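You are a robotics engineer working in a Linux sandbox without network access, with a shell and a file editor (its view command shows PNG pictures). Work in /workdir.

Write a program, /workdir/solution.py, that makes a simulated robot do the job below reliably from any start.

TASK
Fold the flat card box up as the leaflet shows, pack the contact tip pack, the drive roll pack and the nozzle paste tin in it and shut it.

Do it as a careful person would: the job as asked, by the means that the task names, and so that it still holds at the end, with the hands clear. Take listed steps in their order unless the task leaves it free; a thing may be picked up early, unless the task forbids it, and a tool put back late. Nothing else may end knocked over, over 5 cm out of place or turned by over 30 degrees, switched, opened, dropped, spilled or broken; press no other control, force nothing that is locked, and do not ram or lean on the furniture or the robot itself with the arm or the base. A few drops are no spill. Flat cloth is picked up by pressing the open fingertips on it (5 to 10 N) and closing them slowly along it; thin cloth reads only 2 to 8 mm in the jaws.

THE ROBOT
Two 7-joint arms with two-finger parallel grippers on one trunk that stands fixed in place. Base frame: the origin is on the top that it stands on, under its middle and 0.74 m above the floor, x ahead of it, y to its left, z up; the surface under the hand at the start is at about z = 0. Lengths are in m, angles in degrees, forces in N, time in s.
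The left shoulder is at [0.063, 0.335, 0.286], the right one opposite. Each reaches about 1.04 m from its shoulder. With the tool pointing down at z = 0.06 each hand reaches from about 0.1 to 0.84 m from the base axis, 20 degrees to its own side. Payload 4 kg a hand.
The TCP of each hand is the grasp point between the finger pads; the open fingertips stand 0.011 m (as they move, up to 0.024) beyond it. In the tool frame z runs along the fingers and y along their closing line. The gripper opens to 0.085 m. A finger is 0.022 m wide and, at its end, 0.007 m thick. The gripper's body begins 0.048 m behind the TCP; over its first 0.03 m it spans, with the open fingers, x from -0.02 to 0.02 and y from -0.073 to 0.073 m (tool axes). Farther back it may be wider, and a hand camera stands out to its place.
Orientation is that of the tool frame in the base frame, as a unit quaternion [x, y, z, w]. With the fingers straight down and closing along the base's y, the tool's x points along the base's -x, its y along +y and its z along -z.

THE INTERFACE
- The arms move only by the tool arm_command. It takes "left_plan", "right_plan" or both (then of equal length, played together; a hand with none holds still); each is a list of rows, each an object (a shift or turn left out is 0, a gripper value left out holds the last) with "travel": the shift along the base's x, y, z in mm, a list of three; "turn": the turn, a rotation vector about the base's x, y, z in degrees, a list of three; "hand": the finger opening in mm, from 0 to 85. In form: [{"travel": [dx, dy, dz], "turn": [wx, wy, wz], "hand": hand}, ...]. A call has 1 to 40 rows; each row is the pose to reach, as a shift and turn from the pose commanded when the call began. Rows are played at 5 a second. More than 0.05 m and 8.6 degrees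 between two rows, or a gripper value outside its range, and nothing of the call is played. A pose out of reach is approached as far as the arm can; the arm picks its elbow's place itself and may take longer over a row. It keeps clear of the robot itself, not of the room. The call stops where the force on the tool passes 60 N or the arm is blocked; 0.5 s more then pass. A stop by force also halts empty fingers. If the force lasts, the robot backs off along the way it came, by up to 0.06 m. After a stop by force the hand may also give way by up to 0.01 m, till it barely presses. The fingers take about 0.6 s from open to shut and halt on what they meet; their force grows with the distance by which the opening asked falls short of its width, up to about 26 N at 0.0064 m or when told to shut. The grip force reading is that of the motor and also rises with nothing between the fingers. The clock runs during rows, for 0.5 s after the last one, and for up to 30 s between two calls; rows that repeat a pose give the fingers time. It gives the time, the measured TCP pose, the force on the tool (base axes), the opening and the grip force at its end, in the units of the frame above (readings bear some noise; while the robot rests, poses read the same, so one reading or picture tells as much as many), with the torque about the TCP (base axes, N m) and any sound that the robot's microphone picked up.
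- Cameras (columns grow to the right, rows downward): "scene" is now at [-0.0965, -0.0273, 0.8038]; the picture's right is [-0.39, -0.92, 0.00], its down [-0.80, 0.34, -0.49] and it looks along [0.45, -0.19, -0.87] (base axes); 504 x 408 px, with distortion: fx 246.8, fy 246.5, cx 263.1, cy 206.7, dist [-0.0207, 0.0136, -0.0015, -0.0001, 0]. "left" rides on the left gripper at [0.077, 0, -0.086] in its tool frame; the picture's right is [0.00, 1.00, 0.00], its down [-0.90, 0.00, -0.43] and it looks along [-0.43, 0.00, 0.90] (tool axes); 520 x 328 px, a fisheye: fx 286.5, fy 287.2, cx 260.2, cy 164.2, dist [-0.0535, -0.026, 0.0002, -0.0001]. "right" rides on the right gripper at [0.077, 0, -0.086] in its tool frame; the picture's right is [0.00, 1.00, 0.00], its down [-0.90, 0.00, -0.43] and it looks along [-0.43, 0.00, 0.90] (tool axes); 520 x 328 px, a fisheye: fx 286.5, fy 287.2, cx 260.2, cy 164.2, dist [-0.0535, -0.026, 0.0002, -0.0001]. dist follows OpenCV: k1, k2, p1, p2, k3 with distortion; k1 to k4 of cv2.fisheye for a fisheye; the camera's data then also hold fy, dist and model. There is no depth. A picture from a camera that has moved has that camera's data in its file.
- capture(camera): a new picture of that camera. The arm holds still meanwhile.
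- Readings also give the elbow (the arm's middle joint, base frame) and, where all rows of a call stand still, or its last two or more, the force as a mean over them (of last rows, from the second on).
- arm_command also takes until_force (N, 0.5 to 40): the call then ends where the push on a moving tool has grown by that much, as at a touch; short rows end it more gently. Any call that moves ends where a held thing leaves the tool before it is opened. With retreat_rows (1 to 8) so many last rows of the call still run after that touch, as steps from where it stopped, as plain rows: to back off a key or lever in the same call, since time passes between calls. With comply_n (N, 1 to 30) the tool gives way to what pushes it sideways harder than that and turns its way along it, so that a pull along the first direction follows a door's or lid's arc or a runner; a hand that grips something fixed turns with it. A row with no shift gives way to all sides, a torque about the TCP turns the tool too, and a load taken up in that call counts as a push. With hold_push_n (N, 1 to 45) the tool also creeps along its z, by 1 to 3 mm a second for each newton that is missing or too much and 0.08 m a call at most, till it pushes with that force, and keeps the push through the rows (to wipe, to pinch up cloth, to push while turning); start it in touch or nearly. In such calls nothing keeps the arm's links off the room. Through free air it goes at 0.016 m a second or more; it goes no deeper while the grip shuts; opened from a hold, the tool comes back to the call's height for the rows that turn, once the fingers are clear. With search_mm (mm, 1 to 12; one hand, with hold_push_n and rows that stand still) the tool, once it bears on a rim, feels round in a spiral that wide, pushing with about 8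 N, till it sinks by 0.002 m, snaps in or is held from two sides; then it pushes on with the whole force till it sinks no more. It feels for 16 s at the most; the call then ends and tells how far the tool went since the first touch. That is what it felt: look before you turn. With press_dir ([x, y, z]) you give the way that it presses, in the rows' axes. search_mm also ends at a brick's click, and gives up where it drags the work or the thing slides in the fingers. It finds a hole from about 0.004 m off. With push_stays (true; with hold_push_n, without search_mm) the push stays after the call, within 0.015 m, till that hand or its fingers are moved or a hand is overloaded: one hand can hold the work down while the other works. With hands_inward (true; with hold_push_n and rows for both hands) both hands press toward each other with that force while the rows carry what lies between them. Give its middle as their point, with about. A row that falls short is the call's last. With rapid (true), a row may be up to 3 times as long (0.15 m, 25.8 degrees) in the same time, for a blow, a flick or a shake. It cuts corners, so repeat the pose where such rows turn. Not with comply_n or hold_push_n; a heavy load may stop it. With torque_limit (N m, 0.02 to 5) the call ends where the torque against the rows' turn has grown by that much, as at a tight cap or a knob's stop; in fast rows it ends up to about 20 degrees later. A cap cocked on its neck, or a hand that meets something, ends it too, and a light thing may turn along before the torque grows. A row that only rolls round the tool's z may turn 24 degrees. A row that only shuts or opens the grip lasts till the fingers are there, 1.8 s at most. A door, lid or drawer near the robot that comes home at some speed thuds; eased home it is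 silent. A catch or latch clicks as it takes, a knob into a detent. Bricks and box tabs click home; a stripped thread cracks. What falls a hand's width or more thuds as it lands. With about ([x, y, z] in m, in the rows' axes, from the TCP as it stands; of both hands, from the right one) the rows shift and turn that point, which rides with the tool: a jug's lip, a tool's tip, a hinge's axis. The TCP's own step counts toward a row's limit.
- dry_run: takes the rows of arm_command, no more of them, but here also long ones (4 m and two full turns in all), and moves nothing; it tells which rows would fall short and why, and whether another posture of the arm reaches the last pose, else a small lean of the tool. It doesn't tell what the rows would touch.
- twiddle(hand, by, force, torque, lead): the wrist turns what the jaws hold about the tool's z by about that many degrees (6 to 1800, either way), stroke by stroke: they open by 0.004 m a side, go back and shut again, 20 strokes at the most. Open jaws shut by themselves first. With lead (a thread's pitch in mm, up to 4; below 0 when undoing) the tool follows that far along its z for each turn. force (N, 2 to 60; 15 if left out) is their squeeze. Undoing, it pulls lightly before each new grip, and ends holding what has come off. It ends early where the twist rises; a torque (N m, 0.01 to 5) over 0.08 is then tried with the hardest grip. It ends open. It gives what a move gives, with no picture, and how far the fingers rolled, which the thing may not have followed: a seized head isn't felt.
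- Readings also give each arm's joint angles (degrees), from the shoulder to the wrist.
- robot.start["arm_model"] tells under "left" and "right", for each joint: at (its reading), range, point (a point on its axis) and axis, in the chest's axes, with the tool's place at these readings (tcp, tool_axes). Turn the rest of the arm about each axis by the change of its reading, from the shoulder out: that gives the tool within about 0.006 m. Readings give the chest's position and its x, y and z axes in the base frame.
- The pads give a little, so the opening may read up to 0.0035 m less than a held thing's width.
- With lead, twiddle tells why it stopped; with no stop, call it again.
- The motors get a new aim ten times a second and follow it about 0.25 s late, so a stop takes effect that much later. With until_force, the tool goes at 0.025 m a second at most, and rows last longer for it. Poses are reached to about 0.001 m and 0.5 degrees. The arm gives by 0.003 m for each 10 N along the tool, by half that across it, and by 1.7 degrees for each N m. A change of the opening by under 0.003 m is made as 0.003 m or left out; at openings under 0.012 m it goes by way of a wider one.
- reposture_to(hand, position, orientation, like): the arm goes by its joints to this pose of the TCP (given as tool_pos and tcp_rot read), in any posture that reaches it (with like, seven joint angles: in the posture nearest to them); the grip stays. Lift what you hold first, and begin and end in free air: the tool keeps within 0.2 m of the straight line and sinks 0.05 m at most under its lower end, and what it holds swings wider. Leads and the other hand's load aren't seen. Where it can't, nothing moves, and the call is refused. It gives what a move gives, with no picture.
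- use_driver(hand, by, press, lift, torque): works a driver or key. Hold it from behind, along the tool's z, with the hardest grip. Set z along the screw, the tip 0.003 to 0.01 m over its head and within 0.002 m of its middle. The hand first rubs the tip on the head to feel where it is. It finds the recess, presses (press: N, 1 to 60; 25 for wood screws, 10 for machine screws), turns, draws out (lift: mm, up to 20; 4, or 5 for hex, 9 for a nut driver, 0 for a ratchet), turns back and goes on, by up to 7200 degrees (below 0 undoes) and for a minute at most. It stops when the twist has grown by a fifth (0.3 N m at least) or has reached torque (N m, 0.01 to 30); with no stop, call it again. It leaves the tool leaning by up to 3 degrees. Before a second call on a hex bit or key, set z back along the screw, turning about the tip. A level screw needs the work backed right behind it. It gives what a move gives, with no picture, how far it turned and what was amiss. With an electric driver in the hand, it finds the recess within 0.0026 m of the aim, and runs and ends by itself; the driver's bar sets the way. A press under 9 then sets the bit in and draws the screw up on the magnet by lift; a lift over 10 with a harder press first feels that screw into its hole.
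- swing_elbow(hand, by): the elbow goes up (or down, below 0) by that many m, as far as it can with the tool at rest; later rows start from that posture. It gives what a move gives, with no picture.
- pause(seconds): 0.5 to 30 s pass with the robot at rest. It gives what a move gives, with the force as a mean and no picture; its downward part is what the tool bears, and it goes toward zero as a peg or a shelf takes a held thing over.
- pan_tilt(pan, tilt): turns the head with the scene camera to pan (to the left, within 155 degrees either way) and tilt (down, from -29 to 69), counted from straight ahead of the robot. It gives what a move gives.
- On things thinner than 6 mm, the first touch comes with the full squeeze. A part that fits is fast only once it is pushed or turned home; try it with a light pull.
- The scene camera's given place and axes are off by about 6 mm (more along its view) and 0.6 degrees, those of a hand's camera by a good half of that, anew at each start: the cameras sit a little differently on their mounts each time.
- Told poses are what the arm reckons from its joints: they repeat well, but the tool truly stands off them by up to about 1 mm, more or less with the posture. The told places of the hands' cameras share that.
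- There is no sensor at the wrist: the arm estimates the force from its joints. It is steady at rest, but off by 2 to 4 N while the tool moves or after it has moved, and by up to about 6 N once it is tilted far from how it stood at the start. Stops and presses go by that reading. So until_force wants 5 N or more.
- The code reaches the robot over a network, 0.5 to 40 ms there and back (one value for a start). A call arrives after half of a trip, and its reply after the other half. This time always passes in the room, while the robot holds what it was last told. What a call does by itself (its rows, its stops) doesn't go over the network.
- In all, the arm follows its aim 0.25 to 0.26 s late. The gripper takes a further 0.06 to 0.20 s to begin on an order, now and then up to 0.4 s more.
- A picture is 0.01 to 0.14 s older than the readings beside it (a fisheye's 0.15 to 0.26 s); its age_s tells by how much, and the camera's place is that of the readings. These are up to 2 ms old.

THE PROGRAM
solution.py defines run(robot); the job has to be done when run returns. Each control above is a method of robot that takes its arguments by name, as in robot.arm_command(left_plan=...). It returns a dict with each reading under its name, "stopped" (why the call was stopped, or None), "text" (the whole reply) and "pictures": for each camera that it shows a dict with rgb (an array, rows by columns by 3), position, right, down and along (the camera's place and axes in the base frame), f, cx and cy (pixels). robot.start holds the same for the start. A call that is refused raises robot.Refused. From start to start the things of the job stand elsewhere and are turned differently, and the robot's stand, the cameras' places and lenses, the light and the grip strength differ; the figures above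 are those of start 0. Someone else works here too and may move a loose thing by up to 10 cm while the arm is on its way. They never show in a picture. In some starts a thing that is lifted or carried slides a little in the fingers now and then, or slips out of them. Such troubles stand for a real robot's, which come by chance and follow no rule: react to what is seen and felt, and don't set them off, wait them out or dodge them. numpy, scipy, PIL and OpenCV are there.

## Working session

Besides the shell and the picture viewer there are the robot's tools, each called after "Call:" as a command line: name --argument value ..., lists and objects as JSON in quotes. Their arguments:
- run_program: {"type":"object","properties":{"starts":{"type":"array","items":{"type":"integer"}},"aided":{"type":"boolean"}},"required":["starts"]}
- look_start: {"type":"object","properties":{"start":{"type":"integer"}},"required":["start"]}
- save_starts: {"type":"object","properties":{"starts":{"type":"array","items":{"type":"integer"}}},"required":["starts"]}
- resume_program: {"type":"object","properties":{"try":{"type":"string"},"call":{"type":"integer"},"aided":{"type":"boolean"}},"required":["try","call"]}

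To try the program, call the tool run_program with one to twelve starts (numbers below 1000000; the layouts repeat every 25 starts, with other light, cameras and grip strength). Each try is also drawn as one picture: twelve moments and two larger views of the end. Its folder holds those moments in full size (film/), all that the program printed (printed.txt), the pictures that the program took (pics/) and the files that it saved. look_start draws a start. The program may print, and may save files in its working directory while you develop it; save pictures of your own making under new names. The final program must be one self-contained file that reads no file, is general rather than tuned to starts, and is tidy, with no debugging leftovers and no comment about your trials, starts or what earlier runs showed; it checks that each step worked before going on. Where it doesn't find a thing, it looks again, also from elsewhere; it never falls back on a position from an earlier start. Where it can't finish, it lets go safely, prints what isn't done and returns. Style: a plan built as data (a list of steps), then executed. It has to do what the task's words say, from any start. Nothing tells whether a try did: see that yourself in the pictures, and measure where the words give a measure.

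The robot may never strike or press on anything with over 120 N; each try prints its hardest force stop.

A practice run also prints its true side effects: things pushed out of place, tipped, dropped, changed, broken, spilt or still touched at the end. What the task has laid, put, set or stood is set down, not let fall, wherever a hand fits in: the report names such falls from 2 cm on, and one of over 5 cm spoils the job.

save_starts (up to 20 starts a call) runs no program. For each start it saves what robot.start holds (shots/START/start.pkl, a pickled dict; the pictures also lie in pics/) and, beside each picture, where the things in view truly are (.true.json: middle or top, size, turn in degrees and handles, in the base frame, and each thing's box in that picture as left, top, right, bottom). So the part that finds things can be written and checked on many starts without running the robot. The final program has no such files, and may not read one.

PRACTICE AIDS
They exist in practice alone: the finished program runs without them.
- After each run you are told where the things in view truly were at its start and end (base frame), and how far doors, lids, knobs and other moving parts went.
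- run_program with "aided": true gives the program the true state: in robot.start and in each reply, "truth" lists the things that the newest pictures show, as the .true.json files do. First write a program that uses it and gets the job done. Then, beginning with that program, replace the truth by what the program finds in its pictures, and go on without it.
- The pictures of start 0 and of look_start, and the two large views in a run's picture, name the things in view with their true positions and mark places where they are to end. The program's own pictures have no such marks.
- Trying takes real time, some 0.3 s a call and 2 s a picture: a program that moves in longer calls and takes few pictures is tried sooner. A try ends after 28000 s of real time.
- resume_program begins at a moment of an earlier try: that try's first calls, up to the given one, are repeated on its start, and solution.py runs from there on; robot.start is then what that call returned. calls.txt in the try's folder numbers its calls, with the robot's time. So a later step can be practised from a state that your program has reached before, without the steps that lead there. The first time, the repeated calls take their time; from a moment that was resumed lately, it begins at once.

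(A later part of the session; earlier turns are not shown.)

Call:
run_program --starts '[12,4,19,21]' --aided true

```text
start 12: the program ran to its end; ended at 392 s after 214 calls; force stops 0; side effects: none; picture: runs/063_start12/film.png
truly, at the start (base frame, m): flat card box middle [0.281, -0.35, 0.002], turned 39.0 degrees; contact tip pack middle [0.43, -0.714, 0.009], turned -146.0 degrees; flat card box inside top [0.28, -0.348, 0.003], turned 39.0 degrees; drive roll pack middle [0.392, -0.583, 0.009], turned -179.0 degrees; nozzle paste tin middle [0.612, -0.626, 0.01], turned -98.0 degrees; leaflet middle [0.491, -0.063, 0.133], turned -47.0 degrees; flat card box inner wall middle [0.383, -0.476, 0.002], turned to -0.0 degrees (shut 90.0, open 0.0); flat card box wall top middle [0.365, -0.453, 0.002], turned to -0.0 degrees (shut 90.0, open 0.0); flat card box front wall middle [0.346, -0.43, 0.002], turned to -0.0 degrees (shut 90.0, open 0.0); flat card box right front ear middle [0.434, -0.358, 0.002], turned to -0.0 degrees (shut 90.0, open 0.0); flat card box left front ear middle [0.258, -0.5, 0.002], turned to -0.0 degrees (shut 90.0, open 0.0); flat card box right side middle [0.369, -0.278, 0.002], turned to -0.0 degrees (shut 90.0, open 0.0); flat card box left side middle [0.193, -0.421, 0.002], turned to -0.0 degrees (shut 90.0, open 0.0); flat card box right back ear middle [0.305, -0.199, 0.002], turned to 0.0 degrees (shut 90.0, open 0.0)
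truly, at the end (base frame, m): flat card box middle [0.325, -0.35, 0.002], turned 94.0 degrees; contact tip pack middle [0.43, -0.714, 0.009], turned -146.0 degrees; flat card box inside top [0.324, -0.351, 0.003], turned 94.0 degrees; drive roll pack middle [0.392, -0.583, 0.009], turned -179.0 degrees; flat card box right back ear middle [0.249, -0.299, 0.028], turned to 92.2 degrees (shut 90.0, open 0.0); flat card box wall top middle [0.437, -0.343, 0.044], turned to 49.3 degrees (shut 90.0, open 0.0); flat card box inner wall middle [0.415, -0.344, 0.062], turned to 50.0 degrees (shut 90.0, open 0.0); flat card box left back ear middle [0.257, -0.412, 0.028], turned to 92.0 degrees (shut 90.0, open 0.0); flat card box right side middle [0.319, -0.264, 0.028], turned to 90.5 degrees (shut 90.0, open 0.0); flat card box back wall middle [0.222, -0.358, 0.002], turned to 0.0 degrees (shut 90.0, open 0.0); flat card box front wall middle [0.42, -0.344, 0.021], turned to 47.5 degrees (shut 90.0, open 0.0); flat card box left side middle [0.331, -0.437, 0.028], turned to 90.5 degrees (shut 90.0, open 0.0); flat card box lid middle [0.124, -0.364, 0.002], turned to -0.0 degrees (shut 90.0, open 0.0); flat card box right lid wing middle [0.114, -0.263, 0.002], turned to 0.1 degrees (shut 90.0, open 0.0); flat card box left lid wing middle [0.128, -0.467, 0.002], turned to 0.0 degrees (shut 90.0, open 0.0); flat card box lid flap middle [0.031, -0.371, 0.002], turned to 0.0 degrees (shut 90.0, open 0.0)
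truly, parts that move: flat card box inner wall turns from 90 (shut) to 0 (open) degrees: -0 at the start, -0 to 63.4 on the way, 50 at the end; flat card box wall top turns from 90 (shut) to 0 (open) degrees: -0 at the start, -0 to 63.1 on the way, 49.3 at the end; flat card box front wall turns from 90 (shut) to 0 (open) degrees: -0 at the start, -0 to 81.7 on the way, 47.5 at the end; flat card box right front ear turns from 90 (shut) to 0 (open) degrees: -0 at the start, -77 to 172.1 on the way, 89.2 at the end; flat card box left front ear turns from 90 (shut) to 0 (open) degrees: -0 at the start, -74.6 to 172.1 on the way, 89.2 at the end; flat card box right side turns from 90 (shut) to 0 (open) degrees: -0 at the start, -0 to 160.5 on the way, 90.5 at the end; flat card box left side turns from 90 (shut) to 0 (open) degrees: -0 at the start, -0 to 159.8 on the way, 90.5 at the end; flat card box right back ear turns from 90 (shut) to 0 (open) degrees: 0 at the start, -77 to 172.1 on the way, 92.2 at the end
.5] [ 0.   0.6 -0.8]
   catch off -2.3 [14.9  1.1  3.7] table -0.3
   overfold [ 2.5  8.3 13. ] [-2.6 -0.8 -2.6]
  look Rbear=-42 Rfear=-42 Rside=94
Done: raise the right side 100.5 cpu 3
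slide right 0.91 [ 22. -66.] 54 pinch
  look Rside=90
choice raise the left side 0.86 right [-153.5   30.     3. ] [ 0.  0. -1.] hold [25.  30.   7.8] [-0.4  0.  -0.9]
   catch off -2.3 [14.9  1.   4.1] table -0.2
   overfold [-1.  -6.4 13.2] [-1.4 -0.  -2.1]
  look Lbear=-40 Lfear=-40 Lside=92 MOVED [6.1 1.7] 0
Done: raise the left side 158.6 cpu 7
choice fold the right back ear in 0.9 left [140.5 115.3  12. ] [-0.3  0.  -1. ] hold [-50.  -45.    5.3] [ 0.2 -0.  -1. ]
  look Rbear=92 Rside=84
Done: fold the right back ear in 187.9 cpu 7
choice fold the left front ear in 0.9 right [-140.5 -115.3   12. ] [ 0.3  0.  -1. ] hold [ 0.  45.   4.5] [-0.2  0.  -1. ]
  look Lfear=94 Lside=84 MOVED [5.2 2.7] 0
Done: fold the left front ear in 228.8 cpu 9
choice fold the right front ear in 0.74 left [ 140.5 -115.3   13.4] [-0.4 -0.1 -0.9] hold [-50.   45.    4.5] [ 0.   0.2 -1. ]
  look Rfear=92
Done: fold the right front ear in 261.5 cpu 10
choice fold the left back ear in 0.73 right [-140.5  115.3   13.4] [ 0.4  0.1 -0.9] hold [0.  0.  7.8] [-0.4  0.  -0.9]
  look Lbear=92 Lside=87 MOVED [7.1 1.6] 1
Done: fold the left back ear in 305.8 cpu 10
choice roll the front wall over the ears and lock it 0.55 right [ -15. -202.    3.] [ 0.2  0.  -1. ] hold [ 0.  45.   4.5] [-0.2  0.  -1. ]
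   catch off -3.5 [14.6 -0.   5.2] table -0.2
  look Lfear=89 Lside=90 MOVED [5.2 2.6] 0 Rfear=89 Rside=90 front=49 inner=50 top=50
Setback: it did not work out to roll the front wall over the ears and lock it
choice roll the front wall over the ears and lock it 0.55 right [ -15. -202.    3.] [ 0.2  0.  -1. ] hold [ 0.  45.   4.5] [-0.2  0.  -1. ]
Setback: the hand found nothing to bear on where it should be
choice roll the front wall over the ears and lock it 0.55 right [ -15. -202.    3.] [ 0.2  0.  -1. ] hold [ 0.  45.   4.5] [-0.2  0.  -1. ]
  look MOVED [7.1 1.5] 0 front=48 inner=50 top=49
Setback: the hand found nothing to bear on where it should be
Not done: roll the front wall over the ears and lock it
Not done: fold the back wall up and lay the lid back
Not done: fold the lid's right wing
Not done: fold the lid's left wing
Not done: fold the lid's flap
Not done: pack the drive roll pack
Not done: pack the contact tip pack
Not done: pack the nozzle paste tin
Not done: shut the lid and tuck it in

start 4: the program ran to its end; ended at 356 s after 203 calls; force stops 0; side effects: none; picture: runs/063_start4/film.png
truly, at the start (base frame, m): flat card box middle [0.312, -0.304, 0.002], turned 65.0 degrees; contact tip pack middle [0.554, -0.432, 0.009], turned -88.0 degrees; flat card box inside top [0.31, -0.303, 0.003], turned 65.0 degrees; drive roll pack middle [0.451, -0.591, 0.009], turned 137.0 degrees; nozzle paste tin middle [0.393, -0.641, 0.01], turned 107.0 degrees; leaflet middle [0.486, -0.093, 0.133], turned -48.0 degrees; flat card box left front ear middle [0.357, -0.449, 0.002], turned to -0.0 degrees (shut 90.0, open 0.0); flat card box left side middle [0.264, -0.406, 0.002], turned to -0.0 degrees (shut 90.0, open 0.0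); flat card box wall top middle [0.432, -0.359, 0.002], turned to -0.0 degrees (shut 90.0, open 0.0); flat card box inner wall middle [0.459, -0.372, 0.002], turned to -0.0 degrees (shut 90.0, open 0.0); flat card box front wall middle [0.405, -0.347, 0.002], turned to -0.0 degrees (shut 90.0, open 0.0); flat card box left back ear middle [0.171, -0.363, 0.002], turned to 0.0 degrees (shut 90.0, open 0.0); flat card box right side middle [0.359, -0.201, 0.002], turned to -0.0 degrees (shut 90.0, open 0.0); flat card box right front ear middle [0.452, -0.244, 0.002], turned to -0.0 degrees (shut 90.0, open 0.0); flat card box right back ear middle [0.266, -0.158, 0.002], turned to 0.0 degrees (shut 90.0, open 0.0); flat card box back wall middle [0.218, -0.26, 0.002], turned to -0.0 degrees (shut 90.0, open 0.0)
truly, at the end (base frame, m): flat card box middle [0.299, -0.41, 0.002], turned 102.0 degrees; contact tip pack middle [0.554, -0.432, 0.009], turned -88.0 degrees; flat card box inside top [0.297, -0.41, 0.003], turned 102.0 degrees; drive roll pack middle [0.451, -0.591, 0.009], turned 137.0 degrees; nozzle paste tin middle [0.393, -0.641, 0.01], turned 107.0 degrees; flat card box right back ear middle [0.216, -0.37, 0.028], turned to 91.7 degrees (shut 90.0, open 0.0); flat card box wall top middle [0.407, -0.386, 0.045], turned to 49.3 degrees (shut 90.0, open 0.0); flat card box inner wall middle [0.385, -0.391, 0.063], turned to 47.2 degrees (shut 90.0, open 0.0); flat card box left back ear middle [0.241, -0.481, 0.028], turned to 93.4 degrees (shut 90.0, open 0.0); flat card box right side middle [0.28, -0.326, 0.028], turned to 90.5 degrees (shut 90.0, open 0.0); flat card box back wall middle [0.198, -0.432, 0.002], turned to 0.1 degrees (shut 90.0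, open 0.0); flat card box front wall middle [0.391, -0.39, 0.022], turned to 49.2 degrees (shut 90.0, open 0.0); flat card box left side middle [0.317, -0.494, 0.028], turned to 90.1 degrees (shut 90.0, open 0.0); flat card box right front ear middle [0.358, -0.339, 0.028], turned to 89.2 degrees (shut 90.0, open 0.0); flat card box left front ear middle [0.383, -0.45, 0.028], turned to 89.0 degrees (shut 90.0, open 0.0); flat card box lid middle [0.102, -0.453, 0.002], turned to -0.2 degrees (shut 90.0, open 0.0)
truly, parts that move: flat card box left front ear turns from 90 (shut) to 0 (open) degrees: -0 at the start, -73.3 to 172 on the way, 89 at the end; flat card box left side turns from 90 (shut) to 0 (open) degrees: -0 at the start, -0 to 159.4 on the way, 90.1 at the end; flat card box wall top turns from 90 (shut) to 0 (open) degrees: -0 at the start, -0 to 63.9 on the way, 49.3 at the end; flat card box inner wall turns from 90 (shut) to 0 (open) degrees: -0 at the start, -0 to 61.1 on the way, 47.2 at the end; flat card box front wall turns from 90 (shut) to 0 (open) degrees: -0 at the start, -0 to 81.2 on the way, 49.2 at the end; flat card box left back ear turns from 90 (shut) to 0 (open) degrees: 0 at the start, -73.2 to 172.1 on the way, 93.4 at the end; flat card box right side turns from 90 (shut) to 0 (open) degrees: -0 at the start, -0 to 159.2 on the way, 90.5 at the end; flat card box right front ear turns from 90 (shut) to 0 (open) degrees: -0 at the start, -72.7 to 172.1 on the way, 89.2 at the end
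.    3. ] [ 0.  0. -1.] hold [-50.   30.    7.8] [ 0.3  0.3 -0.9]
   catch off -2.1 [13.7 -1.7  2.3] table -0.3
   overfold [1.3 8.9 9.2] [-1.2 -0.3 -2. ]
  look Rbear=-39 Rfear=-39 Rside=92
Done: raise the right side 91.1 cpu 3
choice raise the left side 0.83 right [-153.5    0.     3. ] [ 0.   0.2 -1. ] hold [50.   0.   5.3] [-0.2  0.  -1. ]
   catch off -2.3 [13.8 -0.1  7.8] table -0.1
   overfold [-2.4 -3.5 14. ] [-1.8  0.  -2. ]
  look Lbear=-39 Lfear=-40 Lside=92 MOVED [2.3 2.2] 1
Done: raise the left side 138.0 cpu 3
choice fold the right back ear in 0.87 left [140.5 115.3  12. ] [-0.3  0.  -1. ] hold [-50.  -45.    5.3] [ 0.   0.2 -1. ]
  look Rbear=92 Rside=85
Done: fold the right back ear in 166.4 cpu 5
choice fold the left front ear in 0.86 right [-140.5 -115.3   14.2] [ 0.3  0.2 -0.9] hold [-25.   45.    4.5] [-0.1 -0.1 -1. ]
  look Lfear=92 Lside=83 MOVED [3.8 3.9] -1
Done: fold the left front ear in 198.7 cpu 6
slide right 0.81 [-110.  -44.] 36 pinch
  look Lside=90
choice fold the left back ear in 0.75 right [-140.5  115.3   13.4] [ 0.4  0.1 -0.9] hold [ 50.  -45.    5.3] [-0.2  0.  -1. ]
  look Lbear=94 MOVED [3.1 0.4] 1
Done: fold the left back ear in 241.9 cpu 9
choice fold the right front ear in 0.66 left [ 140.5 -115.3   13.4] [-0.4 -0.1 -0.9] hold [-50.    0.    5.3] [ 0.2 -0.  -1. ]
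  look Rfear=92
Done: fold the right front ear in 272.4 cpu 10
choice roll the front wall over the ears and lock it 0.58 left [  15. -202.    3.] [-0.4  0.  -0.9] hold [25.  45.   7.8] [ 0.4 -0.  -0.9]
   catch off -2.8 [14.9 -0.5  0.5] table -0.1
  look Lfear=89 Rfear=89 Rside=90 front=49 inner=47 top=49
Setback: it did not work out to roll the front wall over the ears and lock it
choice roll the front wall over the ears and lock it 0.58 left [  15. -202.    3.] [-0.4  0.  -0.9] hold [25.  45.   7.8] [ 0.4 -0.  -0.9]
Setback: the hand found nothing to bear on where it should be
choice roll the front wall over the ears and lock it 0.58 left [  15. -202.    3.] [-0.4  0.  -0.9] hold [25.  45.   7.8] [ 0.4 -0.  -0.9]
  look front=49 inner=47 top=49
Setback: the hand found nothing to bear on where it should be
Not done: roll the front wall over the ears and lock it
Not done: fold the back wall up and lay the lid back
Not done: fold the lid's right wing
Not done: fold the lid's left wing
Not done: fold the lid's flap
Not done: pack the drive roll pack
Not done: pack the contact tip pack
Not done: pack the nozzle paste tin
Not done: shut the lid and tuck it in

start 19: the program ran to its end; ended at 369 s after 210 calls; force stops 0; side effects: none; picture: runs/063_start19/film.png
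truly, at the start (base frame, m): flat card box middle [0.28, -0.384, 0.002], turned 74.0 degrees; contact tip pack middle [0.565, -0.532, 0.009], turned 9.0 degrees; flat card box inside top [0.278, -0.384, 0.003], turned 74.0 degrees; drive roll pack middle [0.435, -0.594, 0.009], turned 133.0 degrees; nozzle paste tin middle [0.57, -0.669, 0.01], turned -154.0 degrees; leaflet middle [0.505, -0.148, 0.133], turned -35.0 degrees; flat card box left front ear middle [0.347, -0.521, 0.002], turned to -0.0 degrees (shut 90.0, open 0.0); flat card box inner wall middle [0.436, -0.429, 0.002], turned to -0.0 degrees (shut 90.0, open 0.0); flat card box wall top middle [0.408, -0.421, 0.002], turned to -0.0 degrees (shut 90.0, open 0.0); flat card box front wall middle [0.379, -0.413, 0.002], turned to -0.0 degrees (shut 90.0, open 0.0); flat card box left side middle [0.249, -0.493, 0.002], turned to -0.0 degrees (shut 90.0, open 0.0); flat card box right side middle [0.311, -0.275, 0.002], turned to -0.0 degrees (shut 90.0, open 0.0); flat card box right front ear middle [0.409, -0.304, 0.002], turned to -0.0 degrees (shut 90.0, open 0.0); flat card box right back ear middle [0.212, -0.247, 0.002], turned to 0.0 degrees (shut 90.0, open 0.0); flat card box left back ear middle [0.15, -0.465, 0.002], turned to 0.0 degrees (shut 90.0, open 0.0); flat card box back wall middle [0.18, -0.356, 0.002], turned to -0.0 degrees (shut 90.0, open 0.0)
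truly, at the end (base frame, m): flat card box middle [0.311, -0.405, 0.002], turned 102.0 degrees; contact tip pack middle [0.565, -0.532, 0.009], turned 9.0 degrees; flat card box inside top [0.31, -0.405, 0.003], turned 102.0 degrees; drive roll pack middle [0.435, -0.594, 0.009], turned 133.0 degrees; nozzle paste tin middle [0.57, -0.669, 0.01], turned -154.0 degrees; flat card box wall top middle [0.42, -0.383, 0.045], turned to 49.2 degrees (shut 90.0, open 0.0); flat card box left back ear middle [0.252, -0.475, 0.028], turned to 92.1 degrees (shut 90.0, open 0.0); flat card box inner wall middle [0.4, -0.387, 0.066], turned to 40.8 degrees (shut 90.0, open 0.0); flat card box right back ear middle [0.229, -0.363, 0.028], turned to 92.2 degrees (shut 90.0, open 0.0); flat card box back wall middle [0.21, -0.426, 0.002], turned to 0.2 degrees (shut 90.0, open 0.0); flat card box front wall middle [0.403, -0.386, 0.022], turned to 49.3 degrees (shut 90.0, open 0.0); flat card box left side middle [0.329, -0.489, 0.028], turned to 90.4 degrees (shut 90.0, open 0.0); flat card box right side middle [0.294, -0.32, 0.028], turned to 90.5 degrees (shut 90.0, open 0.0); flat card box right front ear middle [0.372, -0.334, 0.028], turned to 89.1 degrees (shut 90.0, open 0.0); flat card box lid middle [0.114, -0.445, 0.002], turned to -0.2 degrees (shut 90.0, open 0.0); leaflet middle [0.505, -0.148, 0.133], turned -35.0 degrees
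truly, parts that move: flat card box left front ear turns from 90 (shut) to 0 (open) degrees: -0 at the start, -73.8 to 172 on the way, 89.1 at the end; flat card box inner wall turns from 90 (shut) to 0 (open) degrees: -0 at the start, -0 to 56.3 on the way, 40.8 at the end; flat card box wall top turns from 90 (shut) to 0 (open) degrees: -0 at the start, -0 to 68.4 on the way, 49.2 at the end; flat card box front wall turns from 90 (shut) to 0 (open) degrees: -0 at the start, -0 to 81.9 on the way, 49.3 at the end; flat card box left side turns from 90 (shut) to 0 (open) degrees: -0 at the start, -0 to 159.5 on the way, 90.4 at the end; flat card box right side turns from 90 (shut) to 0 (open) degrees: -0 at the start, -0 to 159.1 on the way, 90.5 at the end; flat card box right front ear turns from 90 (shut) to 0 (open) degrees: -0 at the start, -72.5 to 172 on the way, 89.1 at the end; flat card box right back ear turns from 90 (shut) to 0 (open) degrees: 0 at the start, -72.4 to 172 on the way, 92.2 at the end
.  0. -1.] hold [-50.   30.    7.8] [ 0.3  0.3 -0.9]
   catch off -2.5 [15.   0.6  5.2] table 0.5
   overfold [ 0.4 10.2  7.3] [-1.  -0.8 -1.6]
  look Rbear=-39 Rfear=-39 Rside=92
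Done: raise the right side 111.2 cpu 3
choice raise the left side 0.83 right [-153.5    0.     3. ] [ 0.   0.2 -1. ] hold [50.   0.   5.3] [-0.2  0.  -1. ]
   catch off -2.2 [15.3 -1.4  5.8] table -0.1
   overfold [-2.9 -4.3 12.5] [-2.1  0.  -2.3]
  look Lbear=-40 Lfear=-40 Lside=92 MOVED [4.5 2.3] 1
Done: raise the left side 159.6 cpu 3
choice fold the left front ear in 0.89 right [-140.5 -115.3   12. ] [ 0.3  0.  -1. ] hold [25.  45.   4.5] [-0.1 -0.1 -1. ]
  look Lfear=93 Lside=84 MOVED [4.6 2.3] 0
Done: fold the left front ear in 186.1 cpu 5
choice fold the right back ear in 0.88 left [140.5 115.3  12. ] [-0.3  0.  -1. ] hold [-50.    0.    5.3] [ 0.   0.2 -1. ]
  look Rbear=92 Rside=83
Done: fold the right back ear in 214.0 cpu 5
slide right 0.82 [-22. -44.] 27 pinch
  look Rside=90
choice fold the left back ear in 0.75 right [-140.5  115.3   13.4] [ 0.4  0.1 -0.9] hold [ 50.  -45.    5.3] [-0.2  0.  -1. ]
  look Lbear=92 Lside=87 MOVED [3.1 0.4] 1
Done: fold the left back ear in 261.4 cpu 9
choice fold the right front ear in 0.54 left [ 140.5 -115.3   12. ] [-0.3  0.  -1. ] hold [-25.   45.    5.3] [ 0.1  0.1 -1. ]
  look Rfear=92 Rside=84
Done: fold the right front ear in 292.3 cpu 9
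choice roll the front wall over the ears and lock it 0.59 left [  15. -202.    3.] [-0.4  0.  -0.9] hold [ 0.  45.   4.5] [ 0.2 -0.  -1. ]
   catch off -2.3 [15.6 -0.9  4.3] table 0.5
  look Lside=90 Rfear=89 Rside=90 front=49 inner=41 top=49
Setback: it did not work out to roll the front wall over the ears and lock it
choice roll the front wall over the ears and lock it 0.67 left [  15. -202.    3.] [-0.4  0.  -0.9] hold [ 0.  45.   4.5] [ 0.2 -0.  -1. ]
Setback: the hand found nothing to bear on where it should be
choice roll the front wall over the ears and lock it 0.67 left [  15. -202.    3.] [-0.4  0.  -0.9] hold [ 0.  45.   4.5] [ 0.2 -0.  -1. ]
  look front=49 inner=41 top=49
Setback: the hand found nothing to bear on where it should be
Not done: roll the front wall over the ears and lock it
Not done: fold the back wall up and lay the lid back
Not done: fold the lid's right wing
Not done: fold the lid's left wing
Not done: fold the lid's flap
Not done: pack the drive roll pack
Not done: pack the contact tip pack
Not done: pack the nozzle paste tin
Not done: shut the lid and tuck it in

start 21: the program ran to its end; ended at 309 s after 176 calls; force stops 0; side effects: none; picture: runs/063_start21/film.png
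truly, at the start (base frame, m): flat card box middle [0.286, -0.297, 0.002], turned 32.0 degrees; contact tip pack middle [0.618, -0.59, 0.009], turned 107.0 degrees; flat card box inside top [0.285, -0.296, 0.003], turned 32.0 degrees; drive roll pack middle [0.428, -0.588, 0.009], turned 65.0 degrees; nozzle paste tin middle [0.453, -0.678, 0.01], turned -154.0 degrees; leaflet middle [0.461, -0.061, 0.133], turned -56.0 degrees; flat card box right lid wing middle [0.262, -0.07, 0.002], turned to 0.0 degrees (shut 90.0, open 0.0); flat card box right back ear middle [0.326, -0.15, 0.002], turned to 0.0 degrees (shut 90.0, open 0.0); flat card box right side middle [0.381, -0.236, 0.002], turned to -0.0 degrees (shut 90.0, open 0.0); flat card box lid middle [0.177, -0.127, 0.002], turned to 0.0 degrees (shut 90.0, open 0.0); flat card box back wall middle [0.23, -0.21, 0.002], turned to -0.0 degrees (shut 90.0, open 0.0); flat card box inner wall middle [0.373, -0.434, 0.002], turned to -0.0 degrees (shut 90.0, open 0.0); flat card box lid flap middle [0.127, -0.049, 0.002], turned to 0.0 degrees (shut 90.0, open 0.0); flat card box wall top middle [0.357, -0.409, 0.002], turned to -0.0 degrees (shut 90.0, open 0.0); flat card box left front ear middle [0.245, -0.444, 0.002], turned to -0.0 degrees (shut 90.0, open 0.0); flat card box front wall middle [0.341, -0.384, 0.002], turned to -0.0 degrees (shut 90.0, open 0.0)
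truly, at the end (base frame, m): flat card box middle [0.361, -0.405, 0.002], turned 78.0 degrees; contact tip pack middle [0.618, -0.59, 0.009], turned 107.0 degrees; flat card box inside top [0.36, -0.405, 0.003], turned 78.0 degrees; drive roll pack middle [0.428, -0.588, 0.009], turned 65.0 degrees; nozzle paste tin middle [0.453, -0.678, 0.01], turned -154.0 degrees; flat card box right front ear middle [0.444, -0.361, 0.031], turned to 92.1 degrees (shut 90.0, open 0.0); flat card box left back ear middle [0.245, -0.492, 0.026], turned to -39.9 degrees (shut 90.0, open 0.0); flat card box right side middle [0.38, -0.318, 0.028], turned to 82.9 degrees (shut 90.0, open 0.0); flat card box left front ear middle [0.419, -0.48, 0.031], turned to 92.0 degrees (shut 90.0, open 0.0); flat card box front wall middle [0.462, -0.427, 0.002], turned to 0.0 degrees (shut 90.0, open 0.0); flat card box right back ear middle [0.304, -0.331, 0.031], turned to 92.5 degrees (shut 90.0, open 0.0); flat card box wall top middle [0.492, -0.433, 0.002], turned to 0.0 degrees (shut 90.0, open 0.0); flat card box left side middle [0.343, -0.493, 0.028], turned to 83.2 degrees (shut 90.0, open 0.0); flat card box left lid wing middle [0.14, -0.463, 0.002], turned to 0.0 degrees (shut 90.0, open 0.0); flat card box inner wall middle [0.52, -0.439, 0.002], turned to -0.0 degrees (shut 90.0, open 0.0); flat card box back wall middle [0.26, -0.384, 0.002], turned to 0.0 degrees (shut 90.0, open 0.0)
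truly, parts that move: flat card box right lid wing turns from 90 (shut) to 0 (open) degrees: 0 at the start, 0 to 0.1 on the way, 0 at the end; flat card box right back ear turns from 90 (shut) to 0 (open) degrees: 0 at the start, -76 to 172 on the way, 92.5 at the end; flat card box right side turns from 90 (shut) to 0 (open) degrees: -0 at the start, -0 to 160.3 on the way, 82.9 at the end; flat card box lid turns from 90 (shut) to 0 (open) degrees: 0 at the start, -0.2 to 0 on the way, -0.1 at the end; flat card box back wall turns from 90 (shut) to 0 (open) degrees: -0 at the start, -0 to 0.3 on the way, 0 at the end; flat card box inner wall turns from 90 (shut) to 0 (open) degrees: -0 at the start, -0 to -0 on the way, -0 at the end; flat card box lid flap turns from 90 (shut) to 0 (open) degrees: 0 at the start, 0 to 0 on the way, 0 at the end; flat card box wall top turns from 90 (shut) to 0 (open) degrees: -0 at the start, -0 to -0 on the way, 0 at the end
 [1.  5.3] 0
Done: raise the left side 149.2 cpu 5
choice fold the right front ear in 0.87 right [ 140.5 -115.3   14.2] [-0.3  0.2 -0.9] hold [50.  45.   4.5] [-0.  -0.2 -1. ]
  look MOVED [1.  5.3] 0 Rfear=92 Rside=84
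Done: fold the right front ear in 184.3 cpu 5
choice fold the left front ear in 0.77 right [-140.5 -115.3   16.3] [ 0.3  0.4 -0.9] hold [ 50.  -45.    4.5] [-0.  -0.2 -1. ]
  look Lfear=92 Lside=83 MOVED [-0.   3.6] 0
Done: fold the left front ear in 220.6 cpu 6
slide right 0.92 [  22. -110.] 45 pinch
  look Rside=90
choice fold the right back ear in 0.87 left [140.5 115.3  14.2] [-0.3 -0.2 -0.9] hold [-25.    0.    5.3] [ 0.1  0.1 -1. ]
  look Rbear=92 Rside=83
Done: fold the right back ear in 272.5 cpu 10
choice fold the left back ear in 0.74 right [-140.5  115.3   13.4] [ 0.4  0.1 -0.9] hold [ 25.  -45.    7.8] [-0.3 -0.3 -0.9]
   ! 293.6 stops so far: 1
   ! 293.6 stopped in row 9 (left hand): the arm was blocked; the commanded pose is now the measured one
Setback: the arm stopped: stopped in row 9 (left hand): the arm was blocked; the commanded pose is now the measured one
   ! 294.9 stops so far: 1
choice fold the left back ear in 0.74 right [-140.5  115.3   13.4] [ 0.4  0.1 -0.9] hold [ 25.  -45.    7.8] [-0.3 -0.3 -0.9]
   ! 295.9 stops so far: 1
   ! 296.6 stops so far: 1
   ! 298.0 stops so far: 1
   ! 300.9 stops so far: 2
   ! 300.9 stopped in row 9 (left hand): the arm was blocked; the commanded pose is now the measured one
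Setback: the arm stopped: stopped in row 9 (left hand): the arm was blocked; the commanded pose is now the measured one
   ! 302.1 stops so far: 2
choice fold the left back ear in 0.74 right [-140.5  115.3   13.4] [ 0.4  0.1 -0.9] hold [ 25.  -45.    7.8] [-0.3 -0.3 -0.9]
   ! 303.2 stops so far: 2
   ! 303.9 stops so far: 2
   ! 305.4 stops so far: 2
   ! 308.3 stops so far: 3
   ! 308.3 stopped in row 9 (left hand): the arm was blocked; the commanded pose is now the measured one
Setback: the arm stopped: stopped in row 9 (left hand): the arm was blocked; the commanded pose is now the measured one
   ! 309.4 stops so far: 3
Not done: fold the left back ear in
Not done: roll the front wall over the ears and lock it
Not done: fold the back wall up and lay the lid back
Not done: fold the lid's right wing
Not done: fold the lid's left wing
Not done: fold the lid's flap
Not done: pack the drive roll pack
Not done: pack the contact tip pack
Not done: pack the nozzle paste tin
Not done: shut the lid and tuck it in
```

```bash
cd /workdir; grep -n -A22 "^def roll_front\|^ROLL_OVER" src_v1/*ops*.py | head -70; ls runs/037_start12 runs/038_start12; tail -30 runs/037_start12/printed.txt | cut -c1-200
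```

```text
150:ROLL_OVER = [(20, 80), (-12, 86), (-20, 86, 14, 4), (-28, 83, 30, 8), (-34, 79, 44, 12), (-38, 74, 58, 15), (-38, 74, 58, 15),
151-             (-43, 60, 58, 15), (-49, 52, 58, 15), (-51, 45, 50, 12), (-49, 36, 45, 6), (-45, 28, 41), (-41, 21, 38, -5),
152-             (-37, 16, 35, -8), (-30, 16, 27, -6), (-24, 17, 20, -4), (-19, 18, 14, -2), *[(-15.5, 19, 10)] * 2,
153-             *[(-14, 19, 7)] * 2, *[(-14, 12, 7)] * 2, *[(-25.5, 14, 30)] * 2, (-25.5, 85, 30)]
154-
155-
156:def roll_front(rig, hand, stroke, peek):
157-    tip_up(rig, hand, stroke, -INNER_EDGE - WALL_Y, 55, 80)
158-    rig.move(hand, stroke.at(118, 6), stroke.at(102, 6), *arc(stroke, (0, -20), 96, np.arange(20, 66, 5)), step=8)
159-    rig.move(hand, *[stroke.at(*point) for point in ROLL_OVER], step=8)
160-
161-
162-def lid_point(back, lid, radius):
163-    """Where a point of the lid is, out from the back wall's crease and up, for the angles of the two creases."""
164-    return WALL_HEIGHT * np.array(cos_sin(back)) + radius * np.array(cos_sin(back + lid))
165-
166-
167-def raise_back(rig, hand, stroke, pad):
168-    """Lifts the lid by its edge, takes hold of it, stands the back wall upright by it and lays the lid down again."""
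169-    def held(back, lid, longer=0, higher=0):
170-        return pad.at(*lid_point(back, lid, FLAP_Y - LID_Y + longer) + (0, 22 + higher), 0, 0)[0]
171-
172-    length = FLAP_Y + TUCK - LID_Y
173-    edge = WALL_HEIGHT + length
174-    tip_up(rig, hand, stroke, edge, length, 48)
175-    pad.frame = stroke.frame
176-    rig.move(hand, stroke.at(edge + 12, 100), *[pad.at(edge + 9, 100, 70, 8)] * 2, pad.at(edge + 9, 12, 70, 8), step=20)
177-    path = np.vstack([np.linspace(first, last, 6) for first, last in (
178-        ((0, 10, 70), (0, 38, 70)), ((1, 40, 65), (6, 52, 40)), ((7, 53, 36), (12, 56, 16)))])
runs/037_start12:
calls.txt
film
film.png
pics
printed.txt
solution.py

runs/038_start12:
calls.txt
film
film.png
pics
printed.txt
solution.py
  look  Lfear=92 Lside=84 Rfear=92 Rside=85 inner=20 top=59
 r t=252.1 tip=[ -15.2 -189.2   11.2] err=[-0.2 -3.6  2.9] F=[ 0.7 -6.8  3. ] w=0.0
  look  Lfear=92 Lside=84 Rfear=92 Rside=85 inner=7 top=30
 r t=254.6 tip=[ -14.9 -157.3   44.4] err=[ 0.1 -0.2  0.4] F=[ 0.8 -3.9 -1.7] w=0.0
  look  Lfear=92 Lside=84 Rfear=92 Rside=85 front=13 inner=13 top=50
 r t=257.2 tip=[ -15.4 -124.5   69.6] err=[-0.4 -0.3  0.3] F=[ 1.8 -4.8 -0.7] w=0.0
  look  Lfear=92 Lside=84 MOVED [-2.   0.9] 0 tilt 0 Rfear=92 Rside=85 front=36 inner=14 top=53
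 r t=258.6 tip=[ -14.8 -104.    82.1] err=[ 0.2 -0.4 -0.2] F=[-0.2 -3.7  0.9] w=0.0
  look  Lfear=92 Lside=84 MOVED [-2.   0.9] 0 tilt 0 Rfear=92 Rside=85 front=50 inner=13 top=50
 r t=260.2 tip=[-15.  -71.4  88.4] err=[0.  0.2 0.1] F=[ 1.2 -4.1  1.1] w=0.0
  look  Lfear=92 Lside=84 MOVED [-2.   0.9] 0 tilt 0 Rfear=92 Rside=85 front=71 inner=12 top=47
 r t=262.2 tip=[-14.1 -71.7  64.2] err=[-0.1  0.5  1.5] F=[ 2.3 -0.4  3.9] w=58.4
  look  Lfear=92 Lside=84 MOVED [-2.  -0.1] 0 tilt 0 Rfear=92 Rside=85 front=85 inner=15 top=57
 r t=263.1 tip=[-13.9 -66.5  50.1] err=[0.1 0.8 1.4] F=[ 1.6 -0.6  5.4] w=58.8
  look  Lfear=94 Lside=85 MOVED [-2.  -0.1] 0 tilt 0 Rfear=93 Rside=85 front=85 inner=19 top=71
 r t=264.1 tip=[-15.  -59.7  41.5] err=[-0.3 -0.4  1.5] F=[ 1.1 -2.3  3.9] w=39.9
  look  Lfear=92 Lside=90 MOVED [-2.  -0.1] 0 tilt 0 Rfear=90 Rside=90 front=86 inner=17 top=92
 r t=265.6 tip=[-15.5 -61.4  33.5] err=[-0.6 -0.5  2.6] F=[ 1.2 -2.2  7.7] w=32.3
  look  Lfear=92 Lside=91 MOVED [-2.  -0.1] 0 tilt 0 Rfear=90 Rside=90 front=90 inner=30 top=98
 r t=266.6 tip=[-15.4 -67.9  27.9] err=[-0.3  1.2  4.9] F=[-0.5  1.4 13.3] w=19.5
  look  Lfear=91 Lside=91 MOVED [-2.  -0.1] 0 tilt 0 Rfear=90 Rside=90 front=89 inner=61 top=98
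 r t=268.1 tip=[-15.3 -68.4  27.8] err=[-0.3  4.7  5.5] F=[ 0.4  5.3 14.9] w=19.5
  look  Lfear=90 Lside=91 MOVED [-2.  -0.1] 0 tilt 0 Rfear=90 Rside=90 front=89 inner=63 top=97
 r t=269.1 tip=[-15.3 -68.5  27.8] err=[-0.3  4.6 11.5] F=[ 0.6  7.8 29.9] w=19.1
  look  Lfear=90 Lside=91 MOVED [-2.  -0.1] 0 tilt 0 Rfear=90 Rside=90 front=89 inner=63 top=97
 r t=270.1 tip=[-15.4 -68.7  27.8] err=[-0.4  4.4 17.5] F=[ 1.5 10.3 44.6] w=19.1
  look  Lfear=90 Lside=91 MOVED [-2.  -0.1] 0 tilt 0 Rfear=90 Rside=90 front=89 inner=64 top=96
 r t=272.9 tip=[-15.1 -73.3  87.5] err=[-0.1 -0.2  0.7] F=[ 0.3 -1.6  0. ] w=30.0
  look  Lfear=90 Lside=91 MOVED [-2.  -0.1] 0 tilt 0 Rfear=89 Rside=90 front=50 inner=34 top=55
  look  Lbear=92 Lfear=90 Lside=91 MOVED [-2.  -0.1] 0 tilt 0 Rbear=94 Rfear=89 Rside=90 front=50 inner=34 top=55
```

```bash
cd /workdir; cat > dev/cl.py <<'E'
import sys,json,numpy as np
np.set_printoptions(precision=1,suppress=True,linewidth=170)
d,t0,t1=sys.argv[1],float(sys.argv[2]),float(sys.argv[3]); hs=sys.argv[4:] or['left','right']
for l in open(d+'/contact.txt'):
    r=json.loads(l)
    if t0<=r['t']<=t1 and r['h'] in hs:
        a,m=np.array(r['aim']),np.array(r['m']); print(r['t'],r['h'][0],'m',m[:3,3],'aim-m',a[:3,3]-m[:3,3],'F',np.array(r['F']),'T',np.array(r['T']),'w',round(r['w']*1000,1),'q',np.round(r['q']).astype(int),(r['stop'] or '')[:30])
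E
python3 dev/cl.py runs/063_start21 284 296 left; grep -n "" runs/063_start12/calls.txt | sed -n 168,192p | cut -c1-150
```

```text
287.2 l m [ 407.3 -388.4   85.1] aim-m [ 0.   0.3 -0.1] F [0.4 0.6 0.3] T [ 0.   0.1 -0.1] w 35.6 q [66 60  1 51  5 44 -5] 
288.2 l m [ 410.2 -390.9   82.7] aim-m [ 0.  -0.   0.2] F [ 1.8  1.5 -1.7] T [-0.3  0.2 -0.1] w 35.6 q [ 65  60  -1  52   7  43 -13] 
289.4 l m [ 410.3 -390.8   82.7] aim-m [-0.1 -0.1  0.2] F [ 1.5  1.3 -1.7] T [-0.2  0.2 -0.1] w 0.0 q [ 65  60  -1  52   7  43 -13] 
290.8 l m [ 410.6 -391.5   13.9] aim-m [-0.4  0.6 -0. ] F [-0.1 -0.6  1.1] T [ 0.2  0.  -0.1] w 0.0 q [ 66  65   0  54   7  36 -14] 
293.6 l m [ 410.1 -389.3    8.6] aim-m [ -5.1   9.9 -37.8] F [1.3 2.3 0.3] T [-0.3  0.1 -0.2] w 0.0 q [ 66  64   0  58   8  30 -14] stopped in row 9 (left hand): 
294.9 l m [ 410.2 -389.6   78.9] aim-m [-0.1  0.3  1.1] F [1.  3.1 1.9] T [-0.3  0.3 -0.2] w 0.0 q [ 65  58  -1  57   7  37 -14] 
295.9 l m [ 410.5 -390.5   81.8] aim-m [-0.3 -0.4  1. ] F [ 1.2  3.1 -0.8] T [-0.4  0.2 -0.3] w 0.0 q [ 65  60  -1  52   7  42 -13] 
168:168 328.1 s capture
169:169 329.4 s arm_command
170:170 331.8 s arm_command
171:171 332.5 s arm_command
172:172 333.7 s arm_command
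173:173 334.8 s arm_command
174:174 335.8 s arm_command
175:175 336.9 s arm_command
176:176 337.6 s arm_command
177:177 342.8 s arm_command
178:178 348.6 s arm_command
179:179 357.1 s arm_command
180:180 358.6 s arm_command
181:181 360.0 s arm_command
182:182 360.0 s capture
183:183 360.1 s capture
184:184 361.0 s reposture_to
185:185 362.0 s reposture_to
186:186 363.6 s reposture_to
187:187 364.8 s arm_command
188:188 364.8 s capture
189:189 364.9 s capture
190:190 366.4 s arm_command
191:191 368.5 s arm_command
192:192 369.2 s arm_command
```

```bash
cd /workdir; tail -22 runs/038_start12/printed.txt | cut -c1-170; grep -n -A28 "^def run" runs/038_start12/solution.py | tail -32 | cut -c1-260; grep -n -A12 "^def tip_up" runs/038_start12/solution.py | cut -c1-220; python3 dev/cl.py runs/063_start12 329 360 right
```

```text
/workdir/runs/038_start12
  look  Lbear=92 Lfear=94 Lside=85 MOVED [-20.1 -53.3] 8 tilt 0 Rbear=94 Rfear=93 Rside=85 front=85 inner=19 top=71
(np.float64(2.6677135335170634), np.float64(0.6572857410025016))
 r t=264.9 tip=[-14.8 -57.   37.2] err=[-0.4 -0.7 -0.6] F=[-0.2 -2.2  2.3] w=50.8
  look  Lside=89 Rside=89 front=90 inner=18 top=90
 r t=265.8 tip=[-14.3 -59.   28.3] err=[ 0.3  0.1 -0.4] F=[-0.2 -0.3  4.8] w=40.7
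  look  Lside=90 Rside=90 front=90 inner=34 top=98
 r t=266.8 tip=[-14.6 -64.   20.9] err=[ 0.3 -0.   0. ] F=[-0.5 -0.9  4.2] w=36.3
  look  Lside=90 Rside=90 front=90 inner=51 top=98
 r t=267.8 tip=[-15.1 -68.9  20.5] err=[-0.   0.6 -0.1] F=[1.2 1.  4. ] w=22.9
  look  Lside=90 Rside=90 front=89 inner=79 top=85
 r t=269.0 tip=[-15.  -71.3  21.5] err=[ 0.1  1.8 -0. ] F=[-0.1  3.2  4.2] w=13.7
  look  Lside=90 Rside=90 front=89 inner=101 top=72
 r t=270.2 tip=[-15.  -72.6  21.3] err=[ 0.1  0.5 -0.2] F=[0.7 1.2 3.8] w=10.5
  look  Lside=90 Rside=90 front=90 inner=108 top=70
 r t=271.2 tip=[-15.  -73.5  20.1] err=[ 0.1 -0.4  3.6] F=[ 2.   3.2 12.5] w=9.7
  look  Lside=90 Rside=90 front=90 inner=100 top=80
   ! heard: click, click
 r t=274.6 tip=[-15.1 -73.1  86. ] err=[-0.2 -0.  -0.8] F=[-0.2 -1.1 -0.4] w=30.0
  look  Lside=90 Rside=90 front=90 inner=99 top=80
896:def run_tray(rig,sc,first=0):
897-    jobs=tray_jobs()
898-    for i,(n,job) in list(enumerate(jobs))[first:]:
899-        if n=='front': dump(sc)
900-        w=ready(rig,sc,[j for _,j in jobs[i:]],[k for k in(('side',1),('side',-1)) if sc.angles.get(k,0)>50])
901-        if n[0]=='side':
902-            fold_over(rig,w.hand,Stroke(w,sc.box),53,158,5); look(rig,sc,w.hand,'side'); sc.angles[n]=90; sc.angles.update({('ear',n[1],sy):-28 for sy in(1,-1)})
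903-        elif n[0]=='ear':
904-            def peek(): pass
905-            fold_ear(rig,w.hand,w,sc.box,peek); rig.wait(.5); look(rig,sc,w.hand,'ear'); sc.angles[n]=90
906-        else:
907-            def peek(): rep(rig,sc,w.hand); look(rig,sc,w.hand,keep=True,only=['front','top','inner','side','fear'])
908-            roll_front(rig,w.hand,Stroke(w,sc.box),peek)
909-S={'box': [281.0, -353.0, 80.0], 'leaflet': [491.0, -63.0, -47.0], 'angles': {}, 'items': {'contact tip pack': [430.0, -714.0, -146.0], 'drive roll pack': [392.0, -583.0, -179.0], 'nozzle paste tin': [612.0, -626.0, -98.0]}}
910-def stroke_of(rig,sc,h,name,L,slides,*at):
911-    c=[Stroke(w,sc.box) for w in lifting_ways(name,L,slides,[])]
912-    st=min(c,key=lambda s:sum(apart(s.at(*at)[0],rig.aim[h]))); print(apart(st.at(*at)[0],rig.aim[h])); return st
913:def run(robot):
914-    import os; print(os.getcwd())
915-    rig,sc=start(robot,S); use_truth(sc,robot.start['truth']); h='right'
916-    st=stroke_of(rig,sc,h,'front',111.4,(0,-15,15),-43,60,58,15)
917-    for part in ([(-49,52,58,15),(-51,45,50,12)],[(-49,36,45,6),(-45,28,41,0)],[(-41,21,38,-5),(-37,16,35,-8)],[(-30,16,27,-6),(-24,17,20,-4)],[(-19,18,14,-2),(-15.5,19,10,0),(-15.5,19,10,0)],[(-14,19,7,0)]*2,[(-14,14,7,0)]*2,[(-25.5,14,30,0)]*2+[(-25.5,85
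918-        rig.move(h,*[st.at(*p) for p in part],step=8)
919-        rep(rig,sc,h); look(rig,sc,h,keep=True,only=['front','top','inner','side'])
329.4 r m [ 534.4 -368.5   80.4] aim-m [ 0.1 -0.4 -0.4] F [0.5 0.7 1.4] T [-0.2  0.1  0.1] w 0.0 q [-13  38   0  94 -15  52 116] 
331.8 r m [ 534.4 -368.5   80.7] aim-m [ 0.1 -0.4 -0.7] F [0.5 0.7 1.4] T [-0.3  0.1  0.1] w 0.0 q [-13  38   0  94 -15  52 116] 
332.5 r m [ 534.4 -368.5   80.7] aim-m [ 0.1 -0.4 -0.7] F [0.5 0.7 1.4] T [-0.2  0.1  0.1] w 0.0 q [-13  38   0  94 -15  52 116] 
333.7 r m [ 534.6 -369.4   10.3] aim-m [-0.1  0.5 -0. ] F [1.2 0.9 0.5] T [-0.3  0.1  0.2] w 0.0 q [-13  45   0  97 -17  43 119] 
334.8 r m [ 533.9 -368.7    2.1] aim-m [-0.2  0.  -2.1] F [-0.3  0.   4.4] T [-0.2  0.3  0.1] w 0.0 q [-13  46  -1  97 -17  42 120] 
335.8 r m [ 528.8 -369.1    2.1] aim-m [-1.9 -0.1 -1.5] F [3.9 0.3 4.2] T [-0.   0.3  0.2] w 0.0 q [-14  45  -1  98 -17  41 120] 
336.9 r m [ 524.6 -369.     2. ] aim-m [-7.4 -0.1 -4.6] F [10.3 -0.5  7.3] T [-0.   0.1  0.2] w 0.0 q [-14  45  -2 100 -17  39 121] 
337.6 r m [ 523.9 -369.4    2.2] aim-m [-9.7  0.1 -5.3] F [14.6  1.   5.2] T [-0.   0.1  0.2] w 0.0 q [-14  44  -2 101 -17  38 121] 
342.8 r m [ 524.7 -369.2   36.2] aim-m [-0.5 -0.4  0.3] F [ 1.4  0.5 -0.1] T [-0.2  0.2  0.3] w 0.0 q [-13  41   0  98 -16  45 119] 
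348.6 r m [ 453.6 -374.2   69.4] aim-m [-0.2 -0.3 -0.3] F [ 3.5  0.7 -0.4] T [0.2 0.2 0.1] w 0.0 q [-17  32  -1 110 -16  43 122] 
357.1 r m [ 401.8 -377.7   47.9] aim-m [ 0.7 -0.3 -0.7] F [-0.7 -1.   1.5] T [0.  0.2 0.1] w 30.9 q [-21  30  -3 120 -17  35 127] 
358.6 r m [ 402.2 -378.1   87.1] aim-m [ 0.3  0.1 -0.4] F [ 1.2  0.7 -0.9] T [0.  0.2 0.1] w 30.4 q [-20  25  -2 118 -15  42 124] 
360.0 r m [ 402.4 -378.2   86.4] aim-m [0.1 0.2 0.3] F [ 1.2  0.7 -0.9] T [0.  0.2 0.1] w 30.4 q [-20  25  -2 118 -15  42 124] 
```

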